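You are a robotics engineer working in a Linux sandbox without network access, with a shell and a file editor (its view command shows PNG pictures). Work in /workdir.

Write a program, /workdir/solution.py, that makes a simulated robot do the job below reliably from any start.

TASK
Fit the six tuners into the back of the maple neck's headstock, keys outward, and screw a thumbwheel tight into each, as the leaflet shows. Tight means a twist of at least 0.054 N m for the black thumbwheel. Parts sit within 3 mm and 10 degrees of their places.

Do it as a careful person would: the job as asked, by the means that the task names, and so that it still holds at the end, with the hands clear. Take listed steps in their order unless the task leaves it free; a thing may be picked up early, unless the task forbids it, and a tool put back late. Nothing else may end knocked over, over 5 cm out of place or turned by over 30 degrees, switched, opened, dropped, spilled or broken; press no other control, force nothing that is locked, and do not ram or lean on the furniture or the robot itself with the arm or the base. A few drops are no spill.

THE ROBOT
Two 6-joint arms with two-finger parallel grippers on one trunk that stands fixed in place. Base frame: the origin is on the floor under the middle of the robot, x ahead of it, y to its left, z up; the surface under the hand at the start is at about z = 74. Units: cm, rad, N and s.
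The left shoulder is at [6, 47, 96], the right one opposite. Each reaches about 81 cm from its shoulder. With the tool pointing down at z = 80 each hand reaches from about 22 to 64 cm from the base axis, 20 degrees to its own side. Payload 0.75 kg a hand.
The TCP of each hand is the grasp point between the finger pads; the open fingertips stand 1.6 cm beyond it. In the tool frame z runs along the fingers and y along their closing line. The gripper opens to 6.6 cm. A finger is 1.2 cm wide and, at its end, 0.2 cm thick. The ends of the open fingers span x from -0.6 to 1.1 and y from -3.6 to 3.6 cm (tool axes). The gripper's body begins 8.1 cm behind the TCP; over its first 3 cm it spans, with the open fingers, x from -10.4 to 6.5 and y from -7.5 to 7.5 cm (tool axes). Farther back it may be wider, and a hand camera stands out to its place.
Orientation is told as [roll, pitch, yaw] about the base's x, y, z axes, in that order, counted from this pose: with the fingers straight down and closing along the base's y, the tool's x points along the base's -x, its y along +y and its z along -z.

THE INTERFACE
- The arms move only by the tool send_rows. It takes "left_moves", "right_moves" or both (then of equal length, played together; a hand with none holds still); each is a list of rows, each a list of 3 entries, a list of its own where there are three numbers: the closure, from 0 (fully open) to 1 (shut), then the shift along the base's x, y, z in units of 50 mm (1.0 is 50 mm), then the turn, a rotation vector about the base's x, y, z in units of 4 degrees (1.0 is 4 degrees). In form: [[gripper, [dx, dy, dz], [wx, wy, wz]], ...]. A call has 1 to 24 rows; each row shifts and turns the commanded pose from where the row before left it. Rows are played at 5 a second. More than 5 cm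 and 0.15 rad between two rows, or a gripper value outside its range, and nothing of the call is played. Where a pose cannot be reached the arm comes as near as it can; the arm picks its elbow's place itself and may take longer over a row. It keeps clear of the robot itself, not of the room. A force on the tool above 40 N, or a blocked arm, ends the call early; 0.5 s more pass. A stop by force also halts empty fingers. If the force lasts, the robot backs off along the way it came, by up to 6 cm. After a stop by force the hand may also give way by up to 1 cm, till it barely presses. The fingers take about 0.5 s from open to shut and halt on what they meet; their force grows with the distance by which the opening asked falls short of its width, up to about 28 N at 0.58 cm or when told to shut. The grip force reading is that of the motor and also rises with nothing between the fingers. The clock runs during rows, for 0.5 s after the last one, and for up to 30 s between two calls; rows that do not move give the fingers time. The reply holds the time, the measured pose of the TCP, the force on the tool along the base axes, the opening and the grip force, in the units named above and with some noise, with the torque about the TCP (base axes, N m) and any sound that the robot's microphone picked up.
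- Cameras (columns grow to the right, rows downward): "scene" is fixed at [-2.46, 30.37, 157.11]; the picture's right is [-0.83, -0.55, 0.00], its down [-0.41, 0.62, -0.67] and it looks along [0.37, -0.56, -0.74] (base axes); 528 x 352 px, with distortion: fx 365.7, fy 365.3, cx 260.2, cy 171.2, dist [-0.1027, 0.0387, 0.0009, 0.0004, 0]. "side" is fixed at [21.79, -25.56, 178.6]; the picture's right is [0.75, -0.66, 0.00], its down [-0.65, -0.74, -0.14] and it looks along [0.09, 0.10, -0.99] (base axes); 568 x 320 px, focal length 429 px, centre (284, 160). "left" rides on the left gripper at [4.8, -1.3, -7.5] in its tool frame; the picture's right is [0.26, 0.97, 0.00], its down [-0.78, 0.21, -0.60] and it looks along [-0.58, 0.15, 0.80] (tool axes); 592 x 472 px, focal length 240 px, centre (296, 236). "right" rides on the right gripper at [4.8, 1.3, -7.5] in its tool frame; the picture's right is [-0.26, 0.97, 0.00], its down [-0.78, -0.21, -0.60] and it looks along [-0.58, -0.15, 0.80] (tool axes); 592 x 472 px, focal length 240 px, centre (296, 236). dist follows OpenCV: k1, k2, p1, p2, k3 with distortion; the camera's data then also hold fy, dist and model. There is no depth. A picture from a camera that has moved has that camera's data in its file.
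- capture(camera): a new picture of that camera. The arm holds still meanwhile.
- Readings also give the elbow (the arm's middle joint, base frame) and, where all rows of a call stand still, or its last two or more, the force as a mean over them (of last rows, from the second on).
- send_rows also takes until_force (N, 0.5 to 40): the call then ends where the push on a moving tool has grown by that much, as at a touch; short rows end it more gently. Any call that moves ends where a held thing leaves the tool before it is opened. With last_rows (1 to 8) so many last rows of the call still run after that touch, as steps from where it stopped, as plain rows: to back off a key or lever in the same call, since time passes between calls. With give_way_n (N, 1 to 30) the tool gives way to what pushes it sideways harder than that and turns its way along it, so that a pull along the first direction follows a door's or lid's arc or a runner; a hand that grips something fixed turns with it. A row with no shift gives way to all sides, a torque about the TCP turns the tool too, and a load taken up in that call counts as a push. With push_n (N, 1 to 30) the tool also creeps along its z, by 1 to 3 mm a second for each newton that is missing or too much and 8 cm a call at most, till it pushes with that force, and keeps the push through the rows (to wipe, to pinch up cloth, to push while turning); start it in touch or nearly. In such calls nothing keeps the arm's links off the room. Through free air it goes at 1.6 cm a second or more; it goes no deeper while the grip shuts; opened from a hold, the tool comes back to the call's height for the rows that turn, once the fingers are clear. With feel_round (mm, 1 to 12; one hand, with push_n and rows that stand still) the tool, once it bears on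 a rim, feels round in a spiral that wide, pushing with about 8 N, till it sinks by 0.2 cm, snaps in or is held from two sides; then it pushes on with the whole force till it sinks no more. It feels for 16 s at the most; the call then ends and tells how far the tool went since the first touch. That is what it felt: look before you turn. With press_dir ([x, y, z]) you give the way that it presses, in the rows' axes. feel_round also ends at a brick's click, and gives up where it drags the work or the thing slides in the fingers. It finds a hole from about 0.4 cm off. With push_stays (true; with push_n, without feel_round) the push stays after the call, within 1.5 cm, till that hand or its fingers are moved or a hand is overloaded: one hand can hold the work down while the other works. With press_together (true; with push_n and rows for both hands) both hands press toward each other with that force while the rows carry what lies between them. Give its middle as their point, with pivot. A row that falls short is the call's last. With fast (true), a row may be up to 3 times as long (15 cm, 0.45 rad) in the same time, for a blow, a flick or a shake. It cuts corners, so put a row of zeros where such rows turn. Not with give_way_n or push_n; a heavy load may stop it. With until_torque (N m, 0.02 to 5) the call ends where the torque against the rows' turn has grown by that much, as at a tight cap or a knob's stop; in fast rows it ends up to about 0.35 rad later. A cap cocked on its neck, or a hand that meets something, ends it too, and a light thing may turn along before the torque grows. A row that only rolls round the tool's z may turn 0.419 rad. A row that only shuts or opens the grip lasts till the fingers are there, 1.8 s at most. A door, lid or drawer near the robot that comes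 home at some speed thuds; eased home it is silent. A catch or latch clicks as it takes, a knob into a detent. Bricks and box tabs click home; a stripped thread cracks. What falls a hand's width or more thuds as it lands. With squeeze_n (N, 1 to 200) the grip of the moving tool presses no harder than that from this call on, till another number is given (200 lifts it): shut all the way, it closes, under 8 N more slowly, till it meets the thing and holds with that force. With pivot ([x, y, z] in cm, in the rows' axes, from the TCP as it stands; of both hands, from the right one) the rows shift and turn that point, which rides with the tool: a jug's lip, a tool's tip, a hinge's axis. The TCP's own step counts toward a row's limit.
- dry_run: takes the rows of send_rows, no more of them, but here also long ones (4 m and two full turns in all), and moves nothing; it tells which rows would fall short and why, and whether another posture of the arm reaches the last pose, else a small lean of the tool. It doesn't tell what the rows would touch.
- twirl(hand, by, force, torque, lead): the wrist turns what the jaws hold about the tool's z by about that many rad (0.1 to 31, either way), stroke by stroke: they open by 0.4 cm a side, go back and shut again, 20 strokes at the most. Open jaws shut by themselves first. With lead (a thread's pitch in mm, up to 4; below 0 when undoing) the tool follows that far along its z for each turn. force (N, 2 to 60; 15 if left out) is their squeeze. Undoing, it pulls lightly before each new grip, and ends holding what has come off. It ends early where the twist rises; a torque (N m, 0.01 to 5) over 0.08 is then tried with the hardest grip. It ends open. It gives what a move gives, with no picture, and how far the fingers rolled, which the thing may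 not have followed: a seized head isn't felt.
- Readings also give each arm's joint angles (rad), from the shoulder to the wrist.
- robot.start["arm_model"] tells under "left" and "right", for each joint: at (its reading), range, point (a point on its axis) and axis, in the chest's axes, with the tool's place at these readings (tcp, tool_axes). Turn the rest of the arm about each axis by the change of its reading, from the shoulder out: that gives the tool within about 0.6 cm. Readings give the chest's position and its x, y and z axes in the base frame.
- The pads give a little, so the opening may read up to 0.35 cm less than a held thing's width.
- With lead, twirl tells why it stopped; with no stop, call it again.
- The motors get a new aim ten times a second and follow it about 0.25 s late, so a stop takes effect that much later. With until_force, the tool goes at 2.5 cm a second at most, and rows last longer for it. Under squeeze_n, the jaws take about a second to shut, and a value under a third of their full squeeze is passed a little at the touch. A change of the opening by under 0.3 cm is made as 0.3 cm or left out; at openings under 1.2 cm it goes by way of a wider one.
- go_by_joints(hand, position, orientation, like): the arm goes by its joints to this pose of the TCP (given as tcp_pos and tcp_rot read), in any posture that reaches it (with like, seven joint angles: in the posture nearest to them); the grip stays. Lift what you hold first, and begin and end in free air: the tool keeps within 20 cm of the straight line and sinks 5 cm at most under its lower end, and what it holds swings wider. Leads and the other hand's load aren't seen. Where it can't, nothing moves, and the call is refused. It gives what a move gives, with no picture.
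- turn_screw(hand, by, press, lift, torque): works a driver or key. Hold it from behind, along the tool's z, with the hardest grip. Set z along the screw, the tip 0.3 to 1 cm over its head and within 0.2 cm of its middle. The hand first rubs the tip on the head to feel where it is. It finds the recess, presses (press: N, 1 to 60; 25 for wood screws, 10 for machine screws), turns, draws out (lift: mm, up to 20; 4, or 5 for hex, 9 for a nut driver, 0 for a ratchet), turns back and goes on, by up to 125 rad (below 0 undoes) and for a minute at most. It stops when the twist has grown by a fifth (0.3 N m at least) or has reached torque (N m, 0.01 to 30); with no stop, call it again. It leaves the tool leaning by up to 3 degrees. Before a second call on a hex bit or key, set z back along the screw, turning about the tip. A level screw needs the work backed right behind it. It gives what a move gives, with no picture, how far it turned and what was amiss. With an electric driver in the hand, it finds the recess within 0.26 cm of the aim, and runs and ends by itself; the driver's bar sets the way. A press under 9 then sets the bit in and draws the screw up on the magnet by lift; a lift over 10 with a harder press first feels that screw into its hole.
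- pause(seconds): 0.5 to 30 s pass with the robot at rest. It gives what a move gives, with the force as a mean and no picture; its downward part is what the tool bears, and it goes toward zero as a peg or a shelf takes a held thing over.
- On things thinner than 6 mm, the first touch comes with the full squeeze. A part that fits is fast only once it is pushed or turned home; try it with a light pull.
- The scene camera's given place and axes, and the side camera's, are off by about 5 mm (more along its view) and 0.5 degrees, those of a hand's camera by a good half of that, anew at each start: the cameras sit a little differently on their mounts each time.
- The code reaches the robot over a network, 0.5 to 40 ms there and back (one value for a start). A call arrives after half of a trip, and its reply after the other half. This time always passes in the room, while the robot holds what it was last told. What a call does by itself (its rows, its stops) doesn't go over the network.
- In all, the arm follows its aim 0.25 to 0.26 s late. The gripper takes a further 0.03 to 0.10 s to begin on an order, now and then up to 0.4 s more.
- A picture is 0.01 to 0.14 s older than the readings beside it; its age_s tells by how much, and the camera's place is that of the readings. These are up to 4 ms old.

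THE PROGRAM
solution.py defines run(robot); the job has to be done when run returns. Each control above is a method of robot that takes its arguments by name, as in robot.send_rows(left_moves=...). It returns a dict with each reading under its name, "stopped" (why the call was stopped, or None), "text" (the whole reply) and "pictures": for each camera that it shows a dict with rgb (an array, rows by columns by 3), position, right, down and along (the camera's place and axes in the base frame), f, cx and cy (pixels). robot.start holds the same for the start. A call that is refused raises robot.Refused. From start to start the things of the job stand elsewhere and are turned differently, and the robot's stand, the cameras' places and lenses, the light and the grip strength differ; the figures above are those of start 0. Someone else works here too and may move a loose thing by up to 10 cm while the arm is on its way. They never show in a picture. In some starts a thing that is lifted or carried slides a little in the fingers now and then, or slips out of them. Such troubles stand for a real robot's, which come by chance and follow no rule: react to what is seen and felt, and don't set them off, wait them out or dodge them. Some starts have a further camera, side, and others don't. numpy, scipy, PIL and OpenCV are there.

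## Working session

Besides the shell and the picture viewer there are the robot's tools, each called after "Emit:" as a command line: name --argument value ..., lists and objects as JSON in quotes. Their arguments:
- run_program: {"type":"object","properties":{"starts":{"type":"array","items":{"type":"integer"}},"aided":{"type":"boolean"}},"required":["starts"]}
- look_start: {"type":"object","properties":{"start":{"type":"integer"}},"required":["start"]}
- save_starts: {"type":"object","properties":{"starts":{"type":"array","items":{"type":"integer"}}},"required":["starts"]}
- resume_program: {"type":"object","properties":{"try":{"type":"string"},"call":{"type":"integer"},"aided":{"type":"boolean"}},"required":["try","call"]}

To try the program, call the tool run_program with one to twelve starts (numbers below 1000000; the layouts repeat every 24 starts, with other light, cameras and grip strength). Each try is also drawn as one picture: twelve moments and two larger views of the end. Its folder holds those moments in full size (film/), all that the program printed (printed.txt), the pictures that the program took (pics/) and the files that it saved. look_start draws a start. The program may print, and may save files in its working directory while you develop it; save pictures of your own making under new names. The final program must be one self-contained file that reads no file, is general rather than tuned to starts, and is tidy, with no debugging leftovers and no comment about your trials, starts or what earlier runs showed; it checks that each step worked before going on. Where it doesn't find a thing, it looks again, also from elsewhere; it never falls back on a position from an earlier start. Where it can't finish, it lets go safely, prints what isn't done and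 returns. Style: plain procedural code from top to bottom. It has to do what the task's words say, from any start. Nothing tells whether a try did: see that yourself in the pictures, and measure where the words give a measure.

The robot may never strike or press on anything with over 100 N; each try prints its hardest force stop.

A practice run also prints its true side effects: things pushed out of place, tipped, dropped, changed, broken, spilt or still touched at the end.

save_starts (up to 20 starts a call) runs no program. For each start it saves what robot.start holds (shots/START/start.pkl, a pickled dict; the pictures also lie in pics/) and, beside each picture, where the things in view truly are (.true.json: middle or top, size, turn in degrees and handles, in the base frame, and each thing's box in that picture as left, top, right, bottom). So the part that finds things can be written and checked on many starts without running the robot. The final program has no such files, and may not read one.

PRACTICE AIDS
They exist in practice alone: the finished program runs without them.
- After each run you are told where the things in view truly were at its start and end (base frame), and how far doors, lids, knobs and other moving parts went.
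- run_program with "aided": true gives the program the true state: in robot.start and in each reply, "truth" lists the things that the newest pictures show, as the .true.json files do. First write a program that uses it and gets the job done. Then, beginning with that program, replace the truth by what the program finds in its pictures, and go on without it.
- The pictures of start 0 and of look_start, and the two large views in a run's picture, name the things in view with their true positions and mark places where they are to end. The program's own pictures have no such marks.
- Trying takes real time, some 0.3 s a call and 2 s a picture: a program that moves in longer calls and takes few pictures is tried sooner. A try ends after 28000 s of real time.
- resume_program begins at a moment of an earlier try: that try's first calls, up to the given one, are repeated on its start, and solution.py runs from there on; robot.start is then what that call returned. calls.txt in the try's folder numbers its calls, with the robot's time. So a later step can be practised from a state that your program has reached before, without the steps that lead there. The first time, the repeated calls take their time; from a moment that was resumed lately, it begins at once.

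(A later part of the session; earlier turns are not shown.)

Emit:
run_program --starts '[189,190,191,192,193,194,195,196,197,198,199,200]' --aided true

```text
start 189: the program ran to its end; ended at 2737 s after 1306 calls; force stops 0; side effects: none; picture: runs/047_start189/film.png
truly, at the start (base frame, cm): treble side tuner middle [34.5, 6.7, 75.3], turned -112.0 degrees; treble side tuner middle [40.5, -5.5, 76.6], turned -90.0 degrees; treble side tuner middle [40.5, -11.0, 76.6], turned -90.0 degrees; bass side tuner middle [27.0, 5.2, 75.3], turned -42.0 degrees; bass side tuner middle [33.1, -5.5, 76.6], turned -90.0 degrees; bass side tuner middle [33.1, -11.0, 76.6], turned -90.0 degrees; black thumbwheel middle [31.9, -22.2, 75.5], turned -108.0 degrees; black thumbwheel middle [29.6, -41.9, 74.8], turned -147.0 degrees; black thumbwheel middle [43.8, -47.9, 74.8], turned -82.0 degrees; black thumbwheel middle [28.4, -18.1, 74.8], turned -147.0 degrees; black thumbwheel middle [45.5, -26.9, 74.8], turned 141.0 degrees; black thumbwheel middle [45.5, -43.8, 74.8], turned -52.0 degrees; maple guitar neck middle [54.3, -29.2, 77.6], turned -90.0 degrees; tuner block middle [36.8, -5.8, 75.6], turned -90.0 degrees; thumbwheel block middle [36.2, -24.8, 74.8], turned -90.0 degrees; red tape gun middle [45.7, 19.4, 76.9], turned 2.0 degrees
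truly, at the end (base frame, cm): treble side tuner middle [58.6, -7.8, 78.0], turned -93.0 degrees; treble side tuner middle [58.6, 0.2, 78.0], turned -94.0 degrees; treble side tuner middle [58.6, -3.8, 78.0], turned -93.0 degrees; bass side tuner middle [50.2, -7.6, 78.0], turned -94.0 degrees; bass side tuner middle [50.3, 0.4, 78.0], turned -94.0 degrees; bass side tuner middle [50.3, -3.6, 78.0], turned -94.0 degrees; black thumbwheel middle [51.7, -8.1, 80.0], turned 159.0 degrees; black thumbwheel middle [51.7, -4.1, 80.0], turned -53.0 degrees; black thumbwheel middle [51.7, -0.1, 80.0], turned 15.0 degrees; black thumbwheel middle [57.1, -8.1, 80.0], turned 133.0 degrees; black thumbwheel middle [57.1, -4.2, 80.0], turned -132.0 degrees; black thumbwheel middle [57.1, -0.1, 80.0], turned 59.0 degrees; maple guitar neck middle [54.3, -28.4, 77.6], turned -90.0 degrees; thumbwheel block middle [36.3, -24.8, 74.8], turned -91.0 degrees; brown carton right bottom flap middle [34.8, 39.0, 74.4], turned to -0.0 degrees (shut 90.0, open 0.0); brown carton back bottom flap middle [34.4, 42.5, 75.1], turned to 0.0 degrees (shut 90.0, open 0.0)
truly, parts that move: brown carton right bottom flap turns from 90 (shut) to 0 (open) degrees: -0 at the start, -0 to -0 on the way, -0 at the end; brown carton back bottom flap turns from 90 (shut) to 0 (open) degrees: 0 at the start, 0 to 0 on the way, 0 at the end; brown carton right wall turns from 90 (shut) to 0 (open) degrees: 2 at the start, 2 to 2 on the way, 2 at the end
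END MARK 333333 turns[3.8 3.8 3.8 4.  3.9 3.9] 2737.3

start 190: the program ran to its end; ended at 1335 s after 677 calls; force stops 2, the hardest at 40 N; side effects: none; picture: runs/047_start190/film.png
truly, at the start (base frame, cm): treble side tuner middle [40.2, 3.5, 76.6], turned -102.0 degrees; treble side tuner middle [39.1, -1.9, 76.6], turned -102.0 degrees; treble side tuner middle [37.9, -7.2, 76.6], turned -102.0 degrees; bass side tuner middle [33.0, 5.1, 76.6], turned -102.0 degrees; bass side tuner middle [31.9, -0.3, 76.6], turned -102.0 degrees; bass side tuner middle [30.7, -5.7, 76.6], turned -102.0 degrees; black thumbwheel middle [30.0, -31.0, 74.8], turned 178.0 degrees; black thumbwheel middle [30.1, -35.0, 74.8], turned 159.0 degrees; black thumbwheel middle [41.4, -48.1, 74.8], turned 12.0 degrees; black thumbwheel middle [46.0, -36.9, 74.8], turned -41.0 degrees; black thumbwheel middle [46.8, -46.7, 74.8], turned -110.0 degrees; black thumbwheel middle [28.2, -22.7, 74.8], turned -44.0 degrees; tuner block middle [35.4, -1.3, 75.6], turned -102.0 degrees; thumbwheel block middle [38.3, -27.0, 74.8], turned -90.0 degrees; maple guitar neck middle [54.3, -29.2, 77.6], turned -90.0 degrees; red tape gun middle [45.7, 19.4, 76.9], turned 2.0 degrees
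truly, at the end (base frame, cm): treble side tuner middle [58.3, -4.1, 78.0], turned -92.0 degrees; treble side tuner middle [57.6, -1.9, 78.6], turned -170.0 degrees; treble side tuner middle [58.3, -8.1, 78.0], turned -90.0 degrees; bass side tuner middle [50.0, -4.1, 78.0], turned -89.0 degrees; bass side tuner middle [50.0, -0.1, 78.0], turned -89.0 degrees; bass side tuner middle [50.0, -8.1, 78.0], turned -89.0 degrees; black thumbwheel middle [30.0, -31.0, 74.8], turned 178.0 degrees; black thumbwheel middle [30.1, -35.0, 74.8], turned 159.0 degrees; black thumbwheel middle [41.4, -48.1, 74.8], turned 12.0 degrees; black thumbwheel middle [56.7, -0.2, 80.3], turned -139.0 degrees; black thumbwheel middle [46.8, -46.7, 74.8], turned -110.0 degrees; black thumbwheel middle [28.2, -22.7, 74.8], turned -44.0 degrees; maple guitar neck middle [54.2, -28.8, 77.6], turned -90.0 degrees; thumbwheel block middle [38.3, -27.0, 74.8], turned -90.0 degrees; brown carton right bottom flap middle [34.8, 39.0, 74.4], turned to -0.0 degrees (shut 90.0, open 0.0); brown carton back bottom flap middle [34.4, 42.5, 75.1], turned to 0.0 degrees (shut 90.0, open 0.0)
truly, parts that move: brown carton right bottom flap turns from 90 (shut) to 0 (open) degrees: -0 at the start, -0 to -0 on the way, -0 at the end; brown carton back bottom flap turns from 90 (shut) to 0 (open) degrees: 0 at the start, 0 to 0 on the way, 0 at the end; brown carton right wall turns from 90 (shut) to 0 (open) degrees: 2 at the start, 2 to 2 on the way, 2 at the end
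END MARK 110111 turns[0 0 0 0 0 0] 1334.6

start 191: the program ran to its end; ended at 2643 s after 1317 calls; force stops 2, the hardest at 40 N; side effects: none; picture: runs/047_start191/film.png
truly, at the start (base frame, cm): treble side tuner middle [44.1, -1.1, 76.6], turned -97.0 degrees; treble side tuner middle [43.5, -6.6, 76.6], turned -97.0 degrees; treble side tuner middle [42.8, -12.1, 76.6], turned -97.0 degrees; bass side tuner middle [37.9, 7.8, 75.3], turned -92.0 degrees; bass side tuner middle [36.2, -5.7, 76.6], turned -97.0 degrees; bass side tuner middle [35.5, -11.2, 76.6], turned -97.0 degrees; black thumbwheel middle [47.4, -34.2, 74.8], turned 96.0 degrees; black thumbwheel middle [46.4, -29.2, 74.8], turned 60.0 degrees; black thumbwheel middle [35.6, -42.4, 74.8], turned 53.0 degrees; black thumbwheel middle [31.3, -18.4, 74.8], turned -28.0 degrees; black thumbwheel middle [30.2, -25.2, 74.8], turned 61.0 degrees; black thumbwheel middle [38.4, -37.5, 74.8], turned -62.0 degrees; tuner block middle [39.8, -6.3, 75.6], turned -97.0 degrees; maple guitar neck middle [54.3, -29.2, 77.6], turned -90.0 degrees; thumbwheel block middle [38.3, -27.0, 74.8], turned -90.0 degrees; red tape gun middle [45.7, 19.4, 76.9], turned 2.0 degrees
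truly, at the end (base frame, cm): treble side tuner middle [58.6, 0.1, 78.0], turned -94.0 degrees; treble side tuner middle [58.6, -7.9, 78.0], turned -93.0 degrees; treble side tuner middle [58.6, -3.9, 78.0], turned -94.0 degrees; bass side tuner middle [50.2, -7.7, 78.0], turned -94.0 degrees; bass side tuner middle [50.3, -3.7, 78.0], turned -94.0 degrees; bass side tuner middle [50.3, 0.3, 78.0], turned -94.0 degrees; black thumbwheel middle [57.1, -8.3, 80.0], turned 162.0 degrees; black thumbwheel middle [57.1, -0.2, 80.0], turned 172.0 degrees; black thumbwheel middle [51.7, -0.3, 80.0], turned 162.0 degrees; black thumbwheel middle [57.1, -4.3, 80.0], turned -110.0 degrees; black thumbwheel middle [51.7, -4.3, 80.0], turned 167.0 degrees; black thumbwheel middle [51.7, -8.3, 80.0], turned 136.0 degrees; maple guitar neck middle [54.3, -28.5, 77.6], turned -90.0 degrees; thumbwheel block middle [38.3, -27.0, 74.8], turned -90.0 degrees; brown carton right bottom flap middle [34.8, 39.0, 74.4], turned to -0.0 degrees (shut 90.0, open 0.0); tuner leaflet middle [70.5, -23.4, 87.3], turned -90.0 degrees
truly, parts that move: brown carton right bottom flap turns from 90 (shut) to 0 (open) degrees: -0 at the start, -0 to -0 on the way, -0 at the end; brown carton back bottom flap turns from 90 (shut) to 0 (open) degrees: 0 at the start, 0 to 0 on the way, 0 at the end; brown carton right wall turns from 90 (shut) to 0 (open) degrees: 2 at the start, 2 to 2 on the way, 2 at the end
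END MARK 333333 turns[4.  3.8 3.8 4.  3.7 3.7] 2642.8

start 192: the program ran to its end; ended at 2861 s after 1411 calls; force stops 1, the hardest at 40 N; side effects: none; picture: runs/047_start192/film.png
truly, at the start (base frame, cm): treble side tuner middle [31.5, 7.7, 75.3], turned -34.0 degrees; treble side tuner middle [40.5, -5.5, 76.6], turned -90.0 degrees; treble side tuner middle [40.5, -11.0, 76.6], turned -90.0 degrees; bass side tuner middle [41.5, 7.4, 75.3], turned -157.0 degrees; bass side tuner middle [33.1, -5.5, 76.6], turned -90.0 degrees; bass side tuner middle [33.1, -11.0, 76.6], turned -90.0 degrees; black thumbwheel middle [29.0, -15.8, 74.8], turned -2.0 degrees; black thumbwheel middle [46.5, -18.2, 74.8], turned -6.0 degrees; black thumbwheel middle [29.2, -19.9, 74.8], turned 170.0 degrees; black thumbwheel middle [29.7, -25.0, 74.8], turned -121.0 degrees; black thumbwheel middle [46.2, -30.8, 74.8], turned 15.0 degrees; black thumbwheel middle [34.4, -41.0, 74.8], turned 170.0 degrees; tuner block middle [36.8, -5.8, 75.6], turned -90.0 degrees; thumbwheel block middle [38.3, -27.0, 74.8], turned -90.0 degrees; red tape gun middle [45.7, 19.4, 76.9], turned 2.0 degrees; maple guitar neck middle [54.3, -29.2, 77.6], turned -90.0 degrees
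truly, at the end (base frame, cm): treble side tuner middle [58.6, -7.5, 78.0], turned -93.0 degrees; treble side tuner middle [58.6, -3.5, 78.0], turned -93.0 degrees; treble side tuner middle [58.6, 0.5, 78.0], turned -94.0 degrees; bass side tuner middle [50.2, -7.3, 78.0], turned -95.0 degrees; bass side tuner middle [50.2, -3.3, 78.0], turned -94.0 degrees; bass side tuner middle [50.3, 0.7, 78.0], turned -94.0 degrees; black thumbwheel middle [57.1, -7.8, 80.0], turned -85.0 degrees; black thumbwheel middle [57.1, 0.2, 80.0], turned 61.0 degrees; black thumbwheel middle [51.7, -3.8, 80.0], turned 81.0 degrees; black thumbwheel middle [51.7, 0.2, 80.0], turned 163.0 degrees; black thumbwheel middle [57.1, -3.8, 80.0], turned 92.0 degrees; black thumbwheel middle [51.7, -7.8, 80.0], turned -103.0 degrees; maple guitar neck middle [54.3, -28.1, 77.6], turned -90.0 degrees; thumbwheel block middle [38.3, -27.0, 74.8], turned -90.0 degrees; brown carton right bottom flap middle [34.8, 39.0, 74.4], turned to -0.0 degrees (shut 90.0, open 0.0); brown carton back bottom flap middle [34.4, 42.5, 75.1], turned to 0.0 degrees (shut 90.0, open 0.0)
truly, parts that move: brown carton right bottom flap turns from 90 (shut) to 0 (open) degrees: -0 at the start, -0 to -0 on the way, -0 at the end; brown carton back bottom flap turns from 90 (shut) to 0 (open) degrees: 0 at the start, 0 to 0 on the way, 0 at the end; brown carton right wall turns from 90 (shut) to 0 (open) degrees: 2 at the start, 2 to 2 on the way, 2 at the end
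END MARK 333333 turns[3.9 3.8 3.8 4.  3.9 4. ] 2861.5

start 193: the program ran to its end; ended at 2641 s after 1282 calls; force stops 1, the hardest at 40 N; side effects: none; picture: runs/047_start193/film.png
truly, at the start (base frame, cm): treble side tuner middle [41.5, 3.9, 76.6], turned -83.0 degrees; treble side tuner middle [42.2, -1.5, 76.6], turned -83.0 degrees; treble side tuner middle [42.8, -7.0, 76.6], turned -83.0 degrees; bass side tuner middle [34.2, 3.1, 76.6], turned -83.0 degrees; bass side tuner middle [34.9, -2.4, 76.6], turned -83.0 degrees; bass side tuner middle [35.5, -7.8, 76.6], turned -83.0 degrees; black thumbwheel middle [28.1, -25.0, 74.8], turned 85.0 degrees; black thumbwheel middle [46.0, -22.6, 74.8], turned 74.0 degrees; black thumbwheel middle [40.6, -18.7, 74.8], turned 134.0 degrees; black thumbwheel middle [39.2, -39.5, 74.8], turned -108.0 degrees; black thumbwheel middle [39.5, -44.3, 74.8], turned 42.0 degrees; black thumbwheel middle [46.9, -34.7, 74.8], turned -142.0 degrees; tuner block middle [38.5, -2.1, 75.6], turned -83.0 degrees; thumbwheel block middle [38.3, -27.0, 74.8], turned -90.0 degrees; red tape gun middle [45.7, 19.4, 76.9], turned 2.0 degrees; maple guitar neck middle [54.3, -29.2, 77.6], turned -90.0 degrees
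truly, at the end (base frame, cm): treble side tuner middle [58.4, -3.5, 78.0], turned -93.0 degrees; treble side tuner middle [58.4, 0.5, 78.0], turned -94.0 degrees; treble side tuner middle [58.4, -7.5, 78.0], turned -94.0 degrees; bass side tuner middle [50.1, 0.6, 78.0], turned -94.0 degrees; bass side tuner middle [50.1, -7.4, 78.0], turned -94.0 degrees; bass side tuner middle [50.1, -3.4, 78.0], turned -94.0 degrees; black thumbwheel middle [51.5, 0.1, 80.0], turned 21.0 degrees; black thumbwheel middle [56.9, 0.1, 80.0], turned 141.0 degrees; black thumbwheel middle [56.9, -7.9, 80.0], turned 90.0 degrees; black thumbwheel middle [51.5, -3.9, 80.0], turned -43.0 degrees; black thumbwheel middle [56.9, -3.9, 80.0], turned 170.0 degrees; black thumbwheel middle [51.5, -7.9, 80.0], turned -43.0 degrees; maple guitar neck middle [54.3, -28.1, 77.6], turned -90.0 degrees; thumbwheel block middle [38.3, -27.0, 74.8], turned -90.0 degrees; tuner leaflet middle [71.9, -28.2, 87.3], turned -91.0 degrees; brown carton right bottom flap middle [34.8, 39.0, 74.4], turned to -0.0 degrees (shut 90.0, open 0.0)
truly, parts that move: brown carton right bottom flap turns from 90 (shut) to 0 (open) degrees: -0 at the start, -0 to -0 on the way, -0 at the end; brown carton back bottom flap turns from 90 (shut) to 0 (open) degrees: 0 at the start, 0 to 0 on the way, 0 at the end; brown carton right wall turns from 90 (shut) to 0 (open) degrees: 2 at the start, 2 to 2 on the way, 2 at the end
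END MARK 333333 turns[3.7 3.8 3.9 4.  3.9 3.8] 2640.7

start 194: the program ran to its end; ended at 4373 s after 2501 calls; force stops 1, the hardest at 48 N; side effects: none; picture: runs/047_start194/film.png
truly, at the start (base frame, cm): treble side tuner middle [37.0, -1.8, 75.3], turned 96.0 degrees; treble side tuner middle [54.9, 0.3, 76.6], turned -80.0 degrees; treble side tuner middle [55.9, -5.1, 76.6], turned -80.0 degrees; bass side tuner middle [46.7, 4.5, 76.6], turned -80.0 degrees; bass side tuner middle [47.7, -1.0, 76.6], turned -80.0 degrees; bass side tuner middle [47.1, -15.3, 75.3], turned 164.0 degrees; black thumbwheel middle [41.7, -11.6, 74.8], turned 92.0 degrees; black thumbwheel middle [54.3, -40.1, 74.8], turned -78.0 degrees; black thumbwheel middle [54.5, -20.4, 74.8], turned -138.0 degrees; black thumbwheel middle [57.2, -13.0, 74.8], turned 64.0 degrees; black thumbwheel middle [39.4, -37.4, 74.8], turned 108.0 degrees; black thumbwheel middle [55.8, -28.2, 74.8], turned -82.0 degrees; thumbwheel block middle [48.3, -27.0, 74.8], turned -90.0 degrees; maple guitar neck middle [64.3, -29.2, 77.6], turned -90.0 degrees; tuner block middle [51.3, -0.5, 75.6], turned -80.0 degrees; red tape gun middle [55.7, 19.4, 76.9], turned 2.0 degrees
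truly, at the end (base frame, cm): treble side tuner middle [68.5, -7.9, 78.0], turned -93.0 degrees; treble side tuner middle [68.5, -3.9, 78.0], turned -93.0 degrees; treble side tuner middle [68.5, 0.2, 78.0], turned -93.0 degrees; bass side tuner middle [60.1, -3.7, 78.0], turned -94.0 degrees; bass side tuner middle [60.1, 0.3, 78.0], turned -93.0 degrees; bass side tuner middle [60.1, -7.7, 78.0], turned -94.0 degrees; black thumbwheel middle [61.6, -8.2, 80.0], turned 130.0 degrees; black thumbwheel middle [67.0, -0.2, 80.0], turned -40.0 degrees; black thumbwheel middle [61.6, -0.3, 80.0], turned -92.0 degrees; black thumbwheel middle [67.0, -8.2, 80.0], turned 58.0 degrees; black thumbwheel middle [61.6, -4.3, 80.0], turned -155.0 degrees; black thumbwheel middle [67.0, -4.2, 80.0], turned -30.0 degrees; thumbwheel block middle [48.3, -27.0, 74.8], turned -90.0 degrees; maple guitar neck middle [64.3, -28.5, 77.6], turned -90.0 degrees; brown carton right bottom flap middle [44.8, 39.0, 74.4], turned to -0.0 degrees (shut 90.0, open 0.0); brown carton back bottom flap middle [44.4, 42.5, 75.1], turned to 0.0 degrees (shut 90.0, open 0.0)
truly, parts that move: brown carton right bottom flap turns from 90 (shut) to 0 (open) degrees: -0 at the start, -0 to -0 on the way, -0 at the end; brown carton back bottom flap turns from 90 (shut) to 0 (open) degrees: 0 at the start, 0 to 0 on the way, 0 at the end; brown carton right wall turns from 90 (shut) to 0 (open) degrees: 2 at the start, 2 to 2 on the way, 2 at the end
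END MARK 333333 turns[3.8 3.8 3.7 3.8 3.8 3.9] 4373.3

start 195: the program ran to its end; ended at 2553 s after 1243 calls; force stops 0; side effects: none; picture: runs/047_start195/film.png
truly, at the start (base frame, cm): treble side tuner middle [39.3, 2.8, 76.6], turned -95.0 degrees; treble side tuner middle [38.7, -2.7, 76.6], turned -95.0 degrees; treble side tuner middle [38.2, -8.2, 76.6], turned -95.0 degrees; bass side tuner middle [31.9, 3.5, 76.6], turned -95.0 degrees; bass side tuner middle [31.4, -2.0, 76.6], turned -95.0 degrees; bass side tuner middle [30.9, -7.5, 76.6], turned -95.0 degrees; black thumbwheel middle [29.3, -21.4, 74.8], turned 71.0 degrees; black thumbwheel middle [39.4, -37.8, 74.8], turned -60.0 degrees; black thumbwheel middle [30.3, -16.9, 74.8], turned -54.0 degrees; black thumbwheel middle [47.0, -15.1, 74.8], turned 176.0 degrees; black thumbwheel middle [47.1, -28.5, 74.8], turned -32.0 degrees; black thumbwheel middle [28.7, -28.7, 74.8], turned -87.0 degrees; tuner block middle [35.1, -2.5, 75.6], turned -95.0 degrees; thumbwheel block middle [38.3, -27.0, 74.8], turned -90.0 degrees; maple guitar neck middle [54.3, -29.2, 77.6], turned -90.0 degrees; red tape gun middle [45.7, 19.4, 76.9], turned 2.0 degrees
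truly, at the end (base frame, cm): treble side tuner middle [58.6, 0.0, 78.0], turned -94.0 degrees; treble side tuner middle [58.5, -4.1, 78.0], turned -93.0 degrees; treble side tuner middle [58.5, -8.1, 78.0], turned -93.0 degrees; bass side tuner middle [50.2, 0.1, 78.0], turned -94.0 degrees; bass side tuner middle [50.2, -3.9, 78.0], turned -91.0 degrees; bass side tuner middle [50.2, -7.9, 78.0], turned -94.0 degrees; black thumbwheel middle [51.7, -0.4, 80.0], turned 127.0 degrees; black thumbwheel middle [51.7, -4.4, 80.0], turned -5.0 degrees; black thumbwheel middle [57.0, -8.4, 80.0], turned -114.0 degrees; black thumbwheel middle [57.1, -0.4, 80.0], turned -145.0 degrees; black thumbwheel middle [57.0, -4.4, 80.0], turned 24.0 degrees; black thumbwheel middle [51.6, -8.4, 80.0], turned -85.0 degrees; maple guitar neck middle [54.3, -28.6, 77.6], turned -90.0 degrees; thumbwheel block middle [38.3, -27.0, 74.8], turned -90.0 degrees; brown carton right bottom flap middle [34.8, 39.0, 74.4], turned to -0.0 degrees (shut 90.0, open 0.0); brown carton back bottom flap middle [34.4, 42.5, 75.1], turned to 0.0 degrees (shut 90.0, open 0.0)
truly, parts that move: brown carton right bottom flap turns from 90 (shut) to 0 (open) degrees: -0 at the start, -0 to -0 on the way, -0 at the end; brown carton back bottom flap turns from 90 (shut) to 0 (open) degrees: 0 at the start, 0 to 0 on the way, 0 at the end
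END MARK 333333 turns[3.8 3.8 3.8 4.  4.  4. ] 2552.8

start 196: the program ran to its end; ended at 2660 s after 1308 calls; force stops 0; side effects: none; picture: runs/047_start196/film.png
truly, at the start (base frame, cm): treble side tuner middle [43.1, 3.8, 76.6], turned -88.0 degrees; treble side tuner middle [43.4, -1.7, 76.6], turned -88.0 degrees; treble side tuner middle [43.6, -7.2, 76.6], turned -88.0 degrees; bass side tuner middle [35.8, 3.5, 76.6], turned -88.0 degrees; bass side tuner middle [36.0, -2.0, 76.6], turned -88.0 degrees; bass side tuner middle [36.3, -7.5, 76.6], turned -88.0 degrees; black thumbwheel middle [29.0, -26.9, 74.8], turned -49.0 degrees; black thumbwheel middle [34.0, -29.1, 75.6], turned -123.0 degrees; black thumbwheel middle [46.0, -42.0, 74.8], turned 51.0 degrees; black thumbwheel middle [32.7, -40.8, 74.8], turned -32.0 degrees; black thumbwheel middle [30.6, -15.2, 74.8], turned 65.0 degrees; black thumbwheel middle [47.1, -31.1, 74.8], turned -91.0 degrees; tuner block middle [39.7, -2.0, 75.6], turned -88.0 degrees; thumbwheel block middle [38.3, -27.0, 74.8], turned -90.0 degrees; maple guitar neck middle [54.3, -29.2, 77.6], turned -90.0 degrees; red tape gun middle [45.7, 19.4, 76.9], turned 2.0 degrees
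truly, at the end (base frame, cm): treble side tuner middle [58.6, -3.7, 78.0], turned -93.0 degrees; treble side tuner middle [58.6, 0.3, 78.0], turned -94.0 degrees; treble side tuner middle [58.6, -7.7, 78.0], turned -94.0 degrees; bass side tuner middle [50.2, -7.5, 78.0], turned -94.0 degrees; bass side tuner middle [50.3, -3.5, 78.0], turned -94.0 degrees; bass side tuner middle [50.3, 0.5, 78.0], turned -94.0 degrees; black thumbwheel middle [51.7, 0.0, 80.0], turned -144.0 degrees; black thumbwheel middle [51.7, -4.0, 80.0], turned -38.0 degrees; black thumbwheel middle [57.1, -4.0, 80.0], turned -173.0 degrees; black thumbwheel middle [57.1, -8.0, 80.0], turned 74.0 degrees; black thumbwheel middle [51.7, -8.0, 80.0], turned 109.0 degrees; black thumbwheel middle [57.1, 0.0, 80.0], turned -9.0 degrees; maple guitar neck middle [54.3, -28.3, 77.6], turned -90.0 degrees; thumbwheel block middle [38.5, -26.8, 74.8], turned -90.0 degrees; brown carton right bottom flap middle [34.8, 39.0, 74.4], turned to -0.0 degrees (shut 90.0, open 0.0); brown carton back bottom flap middle [34.4, 42.5, 75.1], turned to 0.0 degrees (shut 90.0, open 0.0)
truly, parts that move: brown carton right bottom flap turns from 90 (shut) to 0 (open) degrees: -0 at the start, -0 to -0 on the way, -0 at the end; brown carton back bottom flap turns from 90 (shut) to 0 (open) degrees: 0 at the start, 0 to 0 on the way, 0 at the end
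END MARK 333333 turns[3.8 3.8 3.8 4.  3.8 4. ] 2659.6

start 197: the program ran to its end; ended at 2672 s after 1358 calls; force stops 1, the hardest at 40 N; side effects: none; picture: runs/047_start197/film.png
truly, at the start (base frame, cm): treble side tuner middle [43.7, 3.1, 75.3], turned -55.0 degrees; treble side tuner middle [43.1, -9.8, 76.6], turned -91.0 degrees; treble side tuner middle [43.0, -15.3, 76.6], turned -91.0 degrees; bass side tuner middle [35.8, -4.2, 76.6], turned -91.0 degrees; bass side tuner middle [35.7, -9.7, 76.6], turned -91.0 degrees; bass side tuner middle [35.7, -15.2, 76.6], turned -91.0 degrees; black thumbwheel middle [46.4, -34.8, 74.8], turned -99.0 degrees; black thumbwheel middle [28.2, -20.1, 74.8], turned 134.0 degrees; black thumbwheel middle [29.1, -31.4, 74.8], turned 58.0 degrees; black thumbwheel middle [29.2, -27.1, 74.8], turned -25.0 degrees; black thumbwheel middle [40.7, -40.3, 74.8], turned -59.0 degrees; black thumbwheel middle [46.9, -45.7, 74.8], turned -71.0 degrees; tuner block middle [39.4, -10.0, 75.6], turned -91.0 degrees; thumbwheel block middle [38.3, -27.0, 74.8], turned -90.0 degrees; maple guitar neck middle [54.3, -29.2, 77.6], turned -90.0 degrees; red tape gun middle [45.7, 19.4, 76.9], turned 2.0 degrees
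truly, at the end (base frame, cm): treble side tuner middle [58.6, -7.8, 78.0], turned -94.0 degrees; treble side tuner middle [58.6, 0.2, 78.0], turned -94.0 degrees; treble side tuner middle [58.6, -3.8, 78.0], turned -93.0 degrees; bass side tuner middle [50.3, -3.6, 78.0], turned -94.0 degrees; bass side tuner middle [50.3, 0.4, 78.0], turned -94.0 degrees; bass side tuner middle [50.2, -7.6, 78.0], turned -94.0 degrees; black thumbwheel middle [57.1, -4.1, 80.0], turned -21.0 degrees; black thumbwheel middle [57.1, -0.1, 80.0], turned 42.0 degrees; black thumbwheel middle [51.7, -8.1, 80.0], turned 107.0 degrees; black thumbwheel middle [51.7, -0.1, 80.0], turned 42.0 degrees; black thumbwheel middle [51.7, -4.1, 80.0], turned 19.0 degrees; black thumbwheel middle [57.1, -8.1, 80.0], turned 19.0 degrees; maple guitar neck middle [54.3, -28.4, 77.6], turned -90.0 degrees; thumbwheel block middle [38.3, -27.0, 74.8], turned -90.0 degrees; brown carton right bottom flap middle [34.8, 39.0, 74.4], turned to -0.0 degrees (shut 90.0, open 0.0); brown carton back bottom flap middle [34.4, 42.5, 75.1], turned to 0.0 degrees (shut 90.0, open 0.0)
truly, parts that move: brown carton right bottom flap turns from 90 (shut) to 0 (open) degrees: -0 at the start, -0 to -0 on the way, -0 at the end; brown carton back bottom flap turns from 90 (shut) to 0 (open) degrees: 0 at the start, 0 to 0 on the way, 0 at the end
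END MARK 333333 turns[3.7 3.8 3.9 4.  3.9 3.8] 2671.6

start 198: the program ran to its end; ended at 2683 s after 1356 calls; force stops 0; side effects: none; picture: runs/047_start198/film.png
truly, at the start (base frame, cm): treble side tuner middle [44.0, -3.8, 76.6], turned -81.0 degrees; treble side tuner middle [44.9, -9.2, 76.6], turned -81.0 degrees; treble side tuner middle [45.8, -14.7, 76.6], turned -81.0 degrees; bass side tuner middle [36.1, 3.0, 75.3], turned -54.0 degrees; bass side tuner middle [37.7, -10.4, 76.6], turned -81.0 degrees; bass side tuner middle [38.6, -15.9, 76.6], turned -81.0 degrees; black thumbwheel middle [32.1, -12.1, 74.8], turned 132.0 degrees; black thumbwheel middle [44.5, -27.9, 74.8], turned -166.0 degrees; black thumbwheel middle [36.9, -37.6, 74.8], turned -46.0 degrees; black thumbwheel middle [46.3, -23.9, 74.8], turned 81.0 degrees; black thumbwheel middle [26.7, -24.8, 74.8], turned -68.0 degrees; black thumbwheel middle [45.2, -40.8, 74.8], turned -94.0 degrees; red tape gun middle [45.7, 19.4, 76.9], turned 2.0 degrees; tuner block middle [41.3, -10.0, 75.6], turned -81.0 degrees; maple guitar neck middle [54.3, -29.2, 77.6], turned -90.0 degrees; thumbwheel block middle [38.3, -27.0, 74.8], turned -90.0 degrees
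truly, at the end (base frame, cm): treble side tuner middle [58.6, -3.7, 78.0], turned -93.0 degrees; treble side tuner middle [58.6, 0.3, 78.0], turned -92.0 degrees; treble side tuner middle [58.6, -7.7, 78.0], turned -93.0 degrees; bass side tuner middle [50.2, -7.6, 78.0], turned -94.0 degrees; bass side tuner middle [50.3, -3.5, 78.0], turned -94.0 degrees; bass side tuner middle [50.3, 0.4, 78.0], turned -94.0 degrees; black thumbwheel middle [51.7, -0.1, 80.0], turned 149.0 degrees; black thumbwheel middle [57.1, -8.1, 80.0], turned -125.0 degrees; black thumbwheel middle [51.7, -4.1, 80.0], turned -47.0 degrees; black thumbwheel middle [57.1, -0.1, 80.0], turned 48.0 degrees; black thumbwheel middle [51.7, -8.1, 80.0], turned 159.0 degrees; black thumbwheel middle [57.1, -4.1, 80.0], turned -123.0 degrees; maple guitar neck middle [54.3, -28.3, 77.6], turned -90.0 degrees; thumbwheel block middle [38.3, -27.0, 74.8], turned -90.0 degrees; brown carton right bottom flap middle [34.8, 39.0, 74.4], turned to -0.0 degrees (shut 90.0, open 0.0); brown carton back bottom flap middle [34.4, 42.5, 75.1], turned to 0.0 degrees (shut 90.0, open 0.0)
truly, parts that move: brown carton right bottom flap turns from 90 (shut) to 0 (open) degrees: -0 at the start, -0 to -0 on the way, -0 at the end; brown carton back bottom flap turns from 90 (shut) to 0 (open) degrees: 0 at the start, 0 to 0 on the way, 0 at the end; brown carton right wall turns from 90 (shut) to 0 (open) degrees: 2 at the start, 2 to 2 on the way, 2 at the end
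END MARK 333333 turns[4.  4.  3.8 4.  3.8 3.8] 2683.1

start 199: the program ran to its end; ended at 3619 s after 1911 calls; force stops 2, the hardest at 40 N; side effects: none; picture: runs/047_start199/film.png
truly, at the start (base frame, cm): treble side tuner middle [52.3, -0.4, 76.6], turned -85.0 degrees; treble side tuner middle [52.8, -5.9, 76.6], turned -85.0 degrees; treble side tuner middle [53.2, -11.4, 76.6], turned -85.0 degrees; bass side tuner middle [47.0, 7.6, 75.3], turned -51.0 degrees; bass side tuner middle [45.5, -6.5, 76.6], turned -85.0 degrees; bass side tuner middle [45.9, -12.0, 76.6], turned -85.0 degrees; black thumbwheel middle [39.1, -24.0, 74.8], turned 156.0 degrees; black thumbwheel middle [39.1, -7.2, 74.8], turned 77.0 degrees; black thumbwheel middle [49.9, -39.1, 74.8], turned -148.0 degrees; black thumbwheel middle [57.1, -25.5, 74.8], turned 150.0 degrees; black thumbwheel middle [51.6, -33.9, 75.5], turned 13.0 degrees; black thumbwheel middle [55.9, -18.6, 74.8], turned 17.0 degrees; tuner block middle [49.1, -6.4, 75.6], turned -85.0 degrees; thumbwheel block middle [48.3, -27.0, 74.8], turned -90.0 degrees; red tape gun middle [55.7, 19.4, 76.9], turned 2.0 degrees; maple guitar neck middle [64.3, -29.2, 77.6], turned -90.0 degrees
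truly, at the end (base frame, cm): treble side tuner middle [68.5, -3.8, 78.0], turned -93.0 degrees; treble side tuner middle [68.5, -7.8, 78.0], turned -94.0 degrees; treble side tuner middle [68.5, 0.2, 78.0], turned -94.0 degrees; bass side tuner middle [60.2, -7.6, 78.0], turned -94.0 degrees; bass side tuner middle [60.2, 0.3, 78.0], turned -93.0 degrees; bass side tuner middle [60.2, -3.6, 78.0], turned -94.0 degrees; black thumbwheel middle [61.6, -4.2, 80.0], turned -116.0 degrees; black thumbwheel middle [67.0, -0.2, 80.0], turned 129.0 degrees; black thumbwheel middle [67.0, -4.2, 80.0], turned 144.0 degrees; black thumbwheel middle [67.0, -8.2, 80.0], turned -153.0 degrees; black thumbwheel middle [61.6, -0.2, 80.0], turned 101.0 degrees; black thumbwheel middle [61.6, -8.2, 80.0], turned -19.0 degrees; thumbwheel block middle [48.3, -26.9, 74.8], turned -89.0 degrees; maple guitar neck middle [64.3, -28.4, 77.6], turned -90.0 degrees; brown carton right bottom flap middle [44.8, 39.0, 74.4], turned to -0.0 degrees (shut 90.0, open 0.0); brown carton back bottom flap middle [44.4, 42.5, 75.1], turned to 0.0 degrees (shut 90.0, open 0.0)
truly, parts that move: brown carton right bottom flap turns from 90 (shut) to 0 (open) degrees: -0 at the start, -0 to -0 on the way, -0 at the end; brown carton back bottom flap turns from 90 (shut) to 0 (open) degrees: 0 at the start, 0 to 0 on the way, 0 at the end; brown carton right wall turns from 90 (shut) to 0 (open) degrees: 2 at the start, 2 to 2 on the way, 2 at the end
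END MARK 333333 turns[3.8 3.8 3.7 3.8 3.8 3.8] 3618.7

start 200: the program ran to its end; ended at 2495 s after 1240 calls; force stops 0; side effects: none; picture: runs/047_start200/film.png
truly, at the start (base frame, cm): treble side tuner middle [36.4, -0.9, 76.6], turned -72.0 degrees; treble side tuner middle [38.1, -6.1, 76.6], turned -72.0 degrees; treble side tuner middle [39.9, -11.3, 76.6], turned -72.0 degrees; bass side tuner middle [29.4, -3.2, 76.6], turned -72.0 degrees; bass side tuner middle [31.1, -8.4, 76.6], turned -72.0 degrees; bass side tuner middle [36.7, -21.2, 75.3], turned -7.0 degrees; black thumbwheel middle [41.8, -19.8, 74.8], turned -151.0 degrees; black thumbwheel middle [39.2, -50.2, 74.8], turned 156.0 degrees; black thumbwheel middle [31.9, -54.2, 74.8], turned 135.0 degrees; black thumbwheel middle [27.1, -21.9, 74.8], turned 170.0 degrees; black thumbwheel middle [35.9, -44.1, 74.8], turned -82.0 degrees; black thumbwheel middle [37.9, -57.1, 74.8], turned 130.0 degrees; tuner block middle [34.7, -7.4, 75.6], turned -72.0 degrees; red tape gun middle [40.7, 14.4, 76.9], turned 2.0 degrees; maple guitar neck middle [49.3, -34.2, 77.6], turned -90.0 degrees; thumbwheel block middle [33.3, -32.0, 74.8], turned -90.0 degrees
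truly, at the end (base frame, cm): treble side tuner middle [53.6, -9.3, 78.0], turned -94.0 degrees; treble side tuner middle [53.6, -5.3, 78.0], turned -94.0 degrees; treble side tuner middle [53.6, -13.3, 78.0], turned -94.0 degrees; bass side tuner middle [45.3, -9.1, 78.0], turned -94.0 degrees; bass side tuner middle [45.3, -5.1, 78.0], turned -94.0 degrees; bass side tuner middle [45.3, -13.1, 78.0], turned -95.0 degrees; black thumbwheel middle [52.1, -5.7, 80.0], turned -135.0 degrees; black thumbwheel middle [52.1, -13.7, 80.0], turned -145.0 degrees; black thumbwheel middle [46.7, -5.7, 80.0], turned 153.0 degrees; black thumbwheel middle [46.7, -9.7, 80.0], turned 126.0 degrees; black thumbwheel middle [52.1, -9.7, 80.0], turned -85.0 degrees; black thumbwheel middle [46.7, -13.7, 80.0], turned 126.0 degrees; maple guitar neck middle [49.3, -33.9, 77.6], turned -90.0 degrees; thumbwheel block middle [33.3, -32.0, 74.8], turned -90.0 degrees; tuner leaflet middle [66.9, -23.5, 87.3], turned -88.0 degrees; brown carton back bottom flap middle [29.4, 37.5, 75.1], turned to 0.0 degrees (shut 90.0, open 0.0)
truly, parts that move: brown carton back bottom flap turns from 90 (shut) to 0 (open) degrees: 0 at the start, 0 to 0 on the way, 0 at the end; brown carton right bottom flap turns from 90 (shut) to 0 (open) degrees: -0 at the start, -0 to -0 on the way, -0 at the end
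END MARK 333333 turns[4.  3.8 4.  4.  4.  4. ] 2495.0
```

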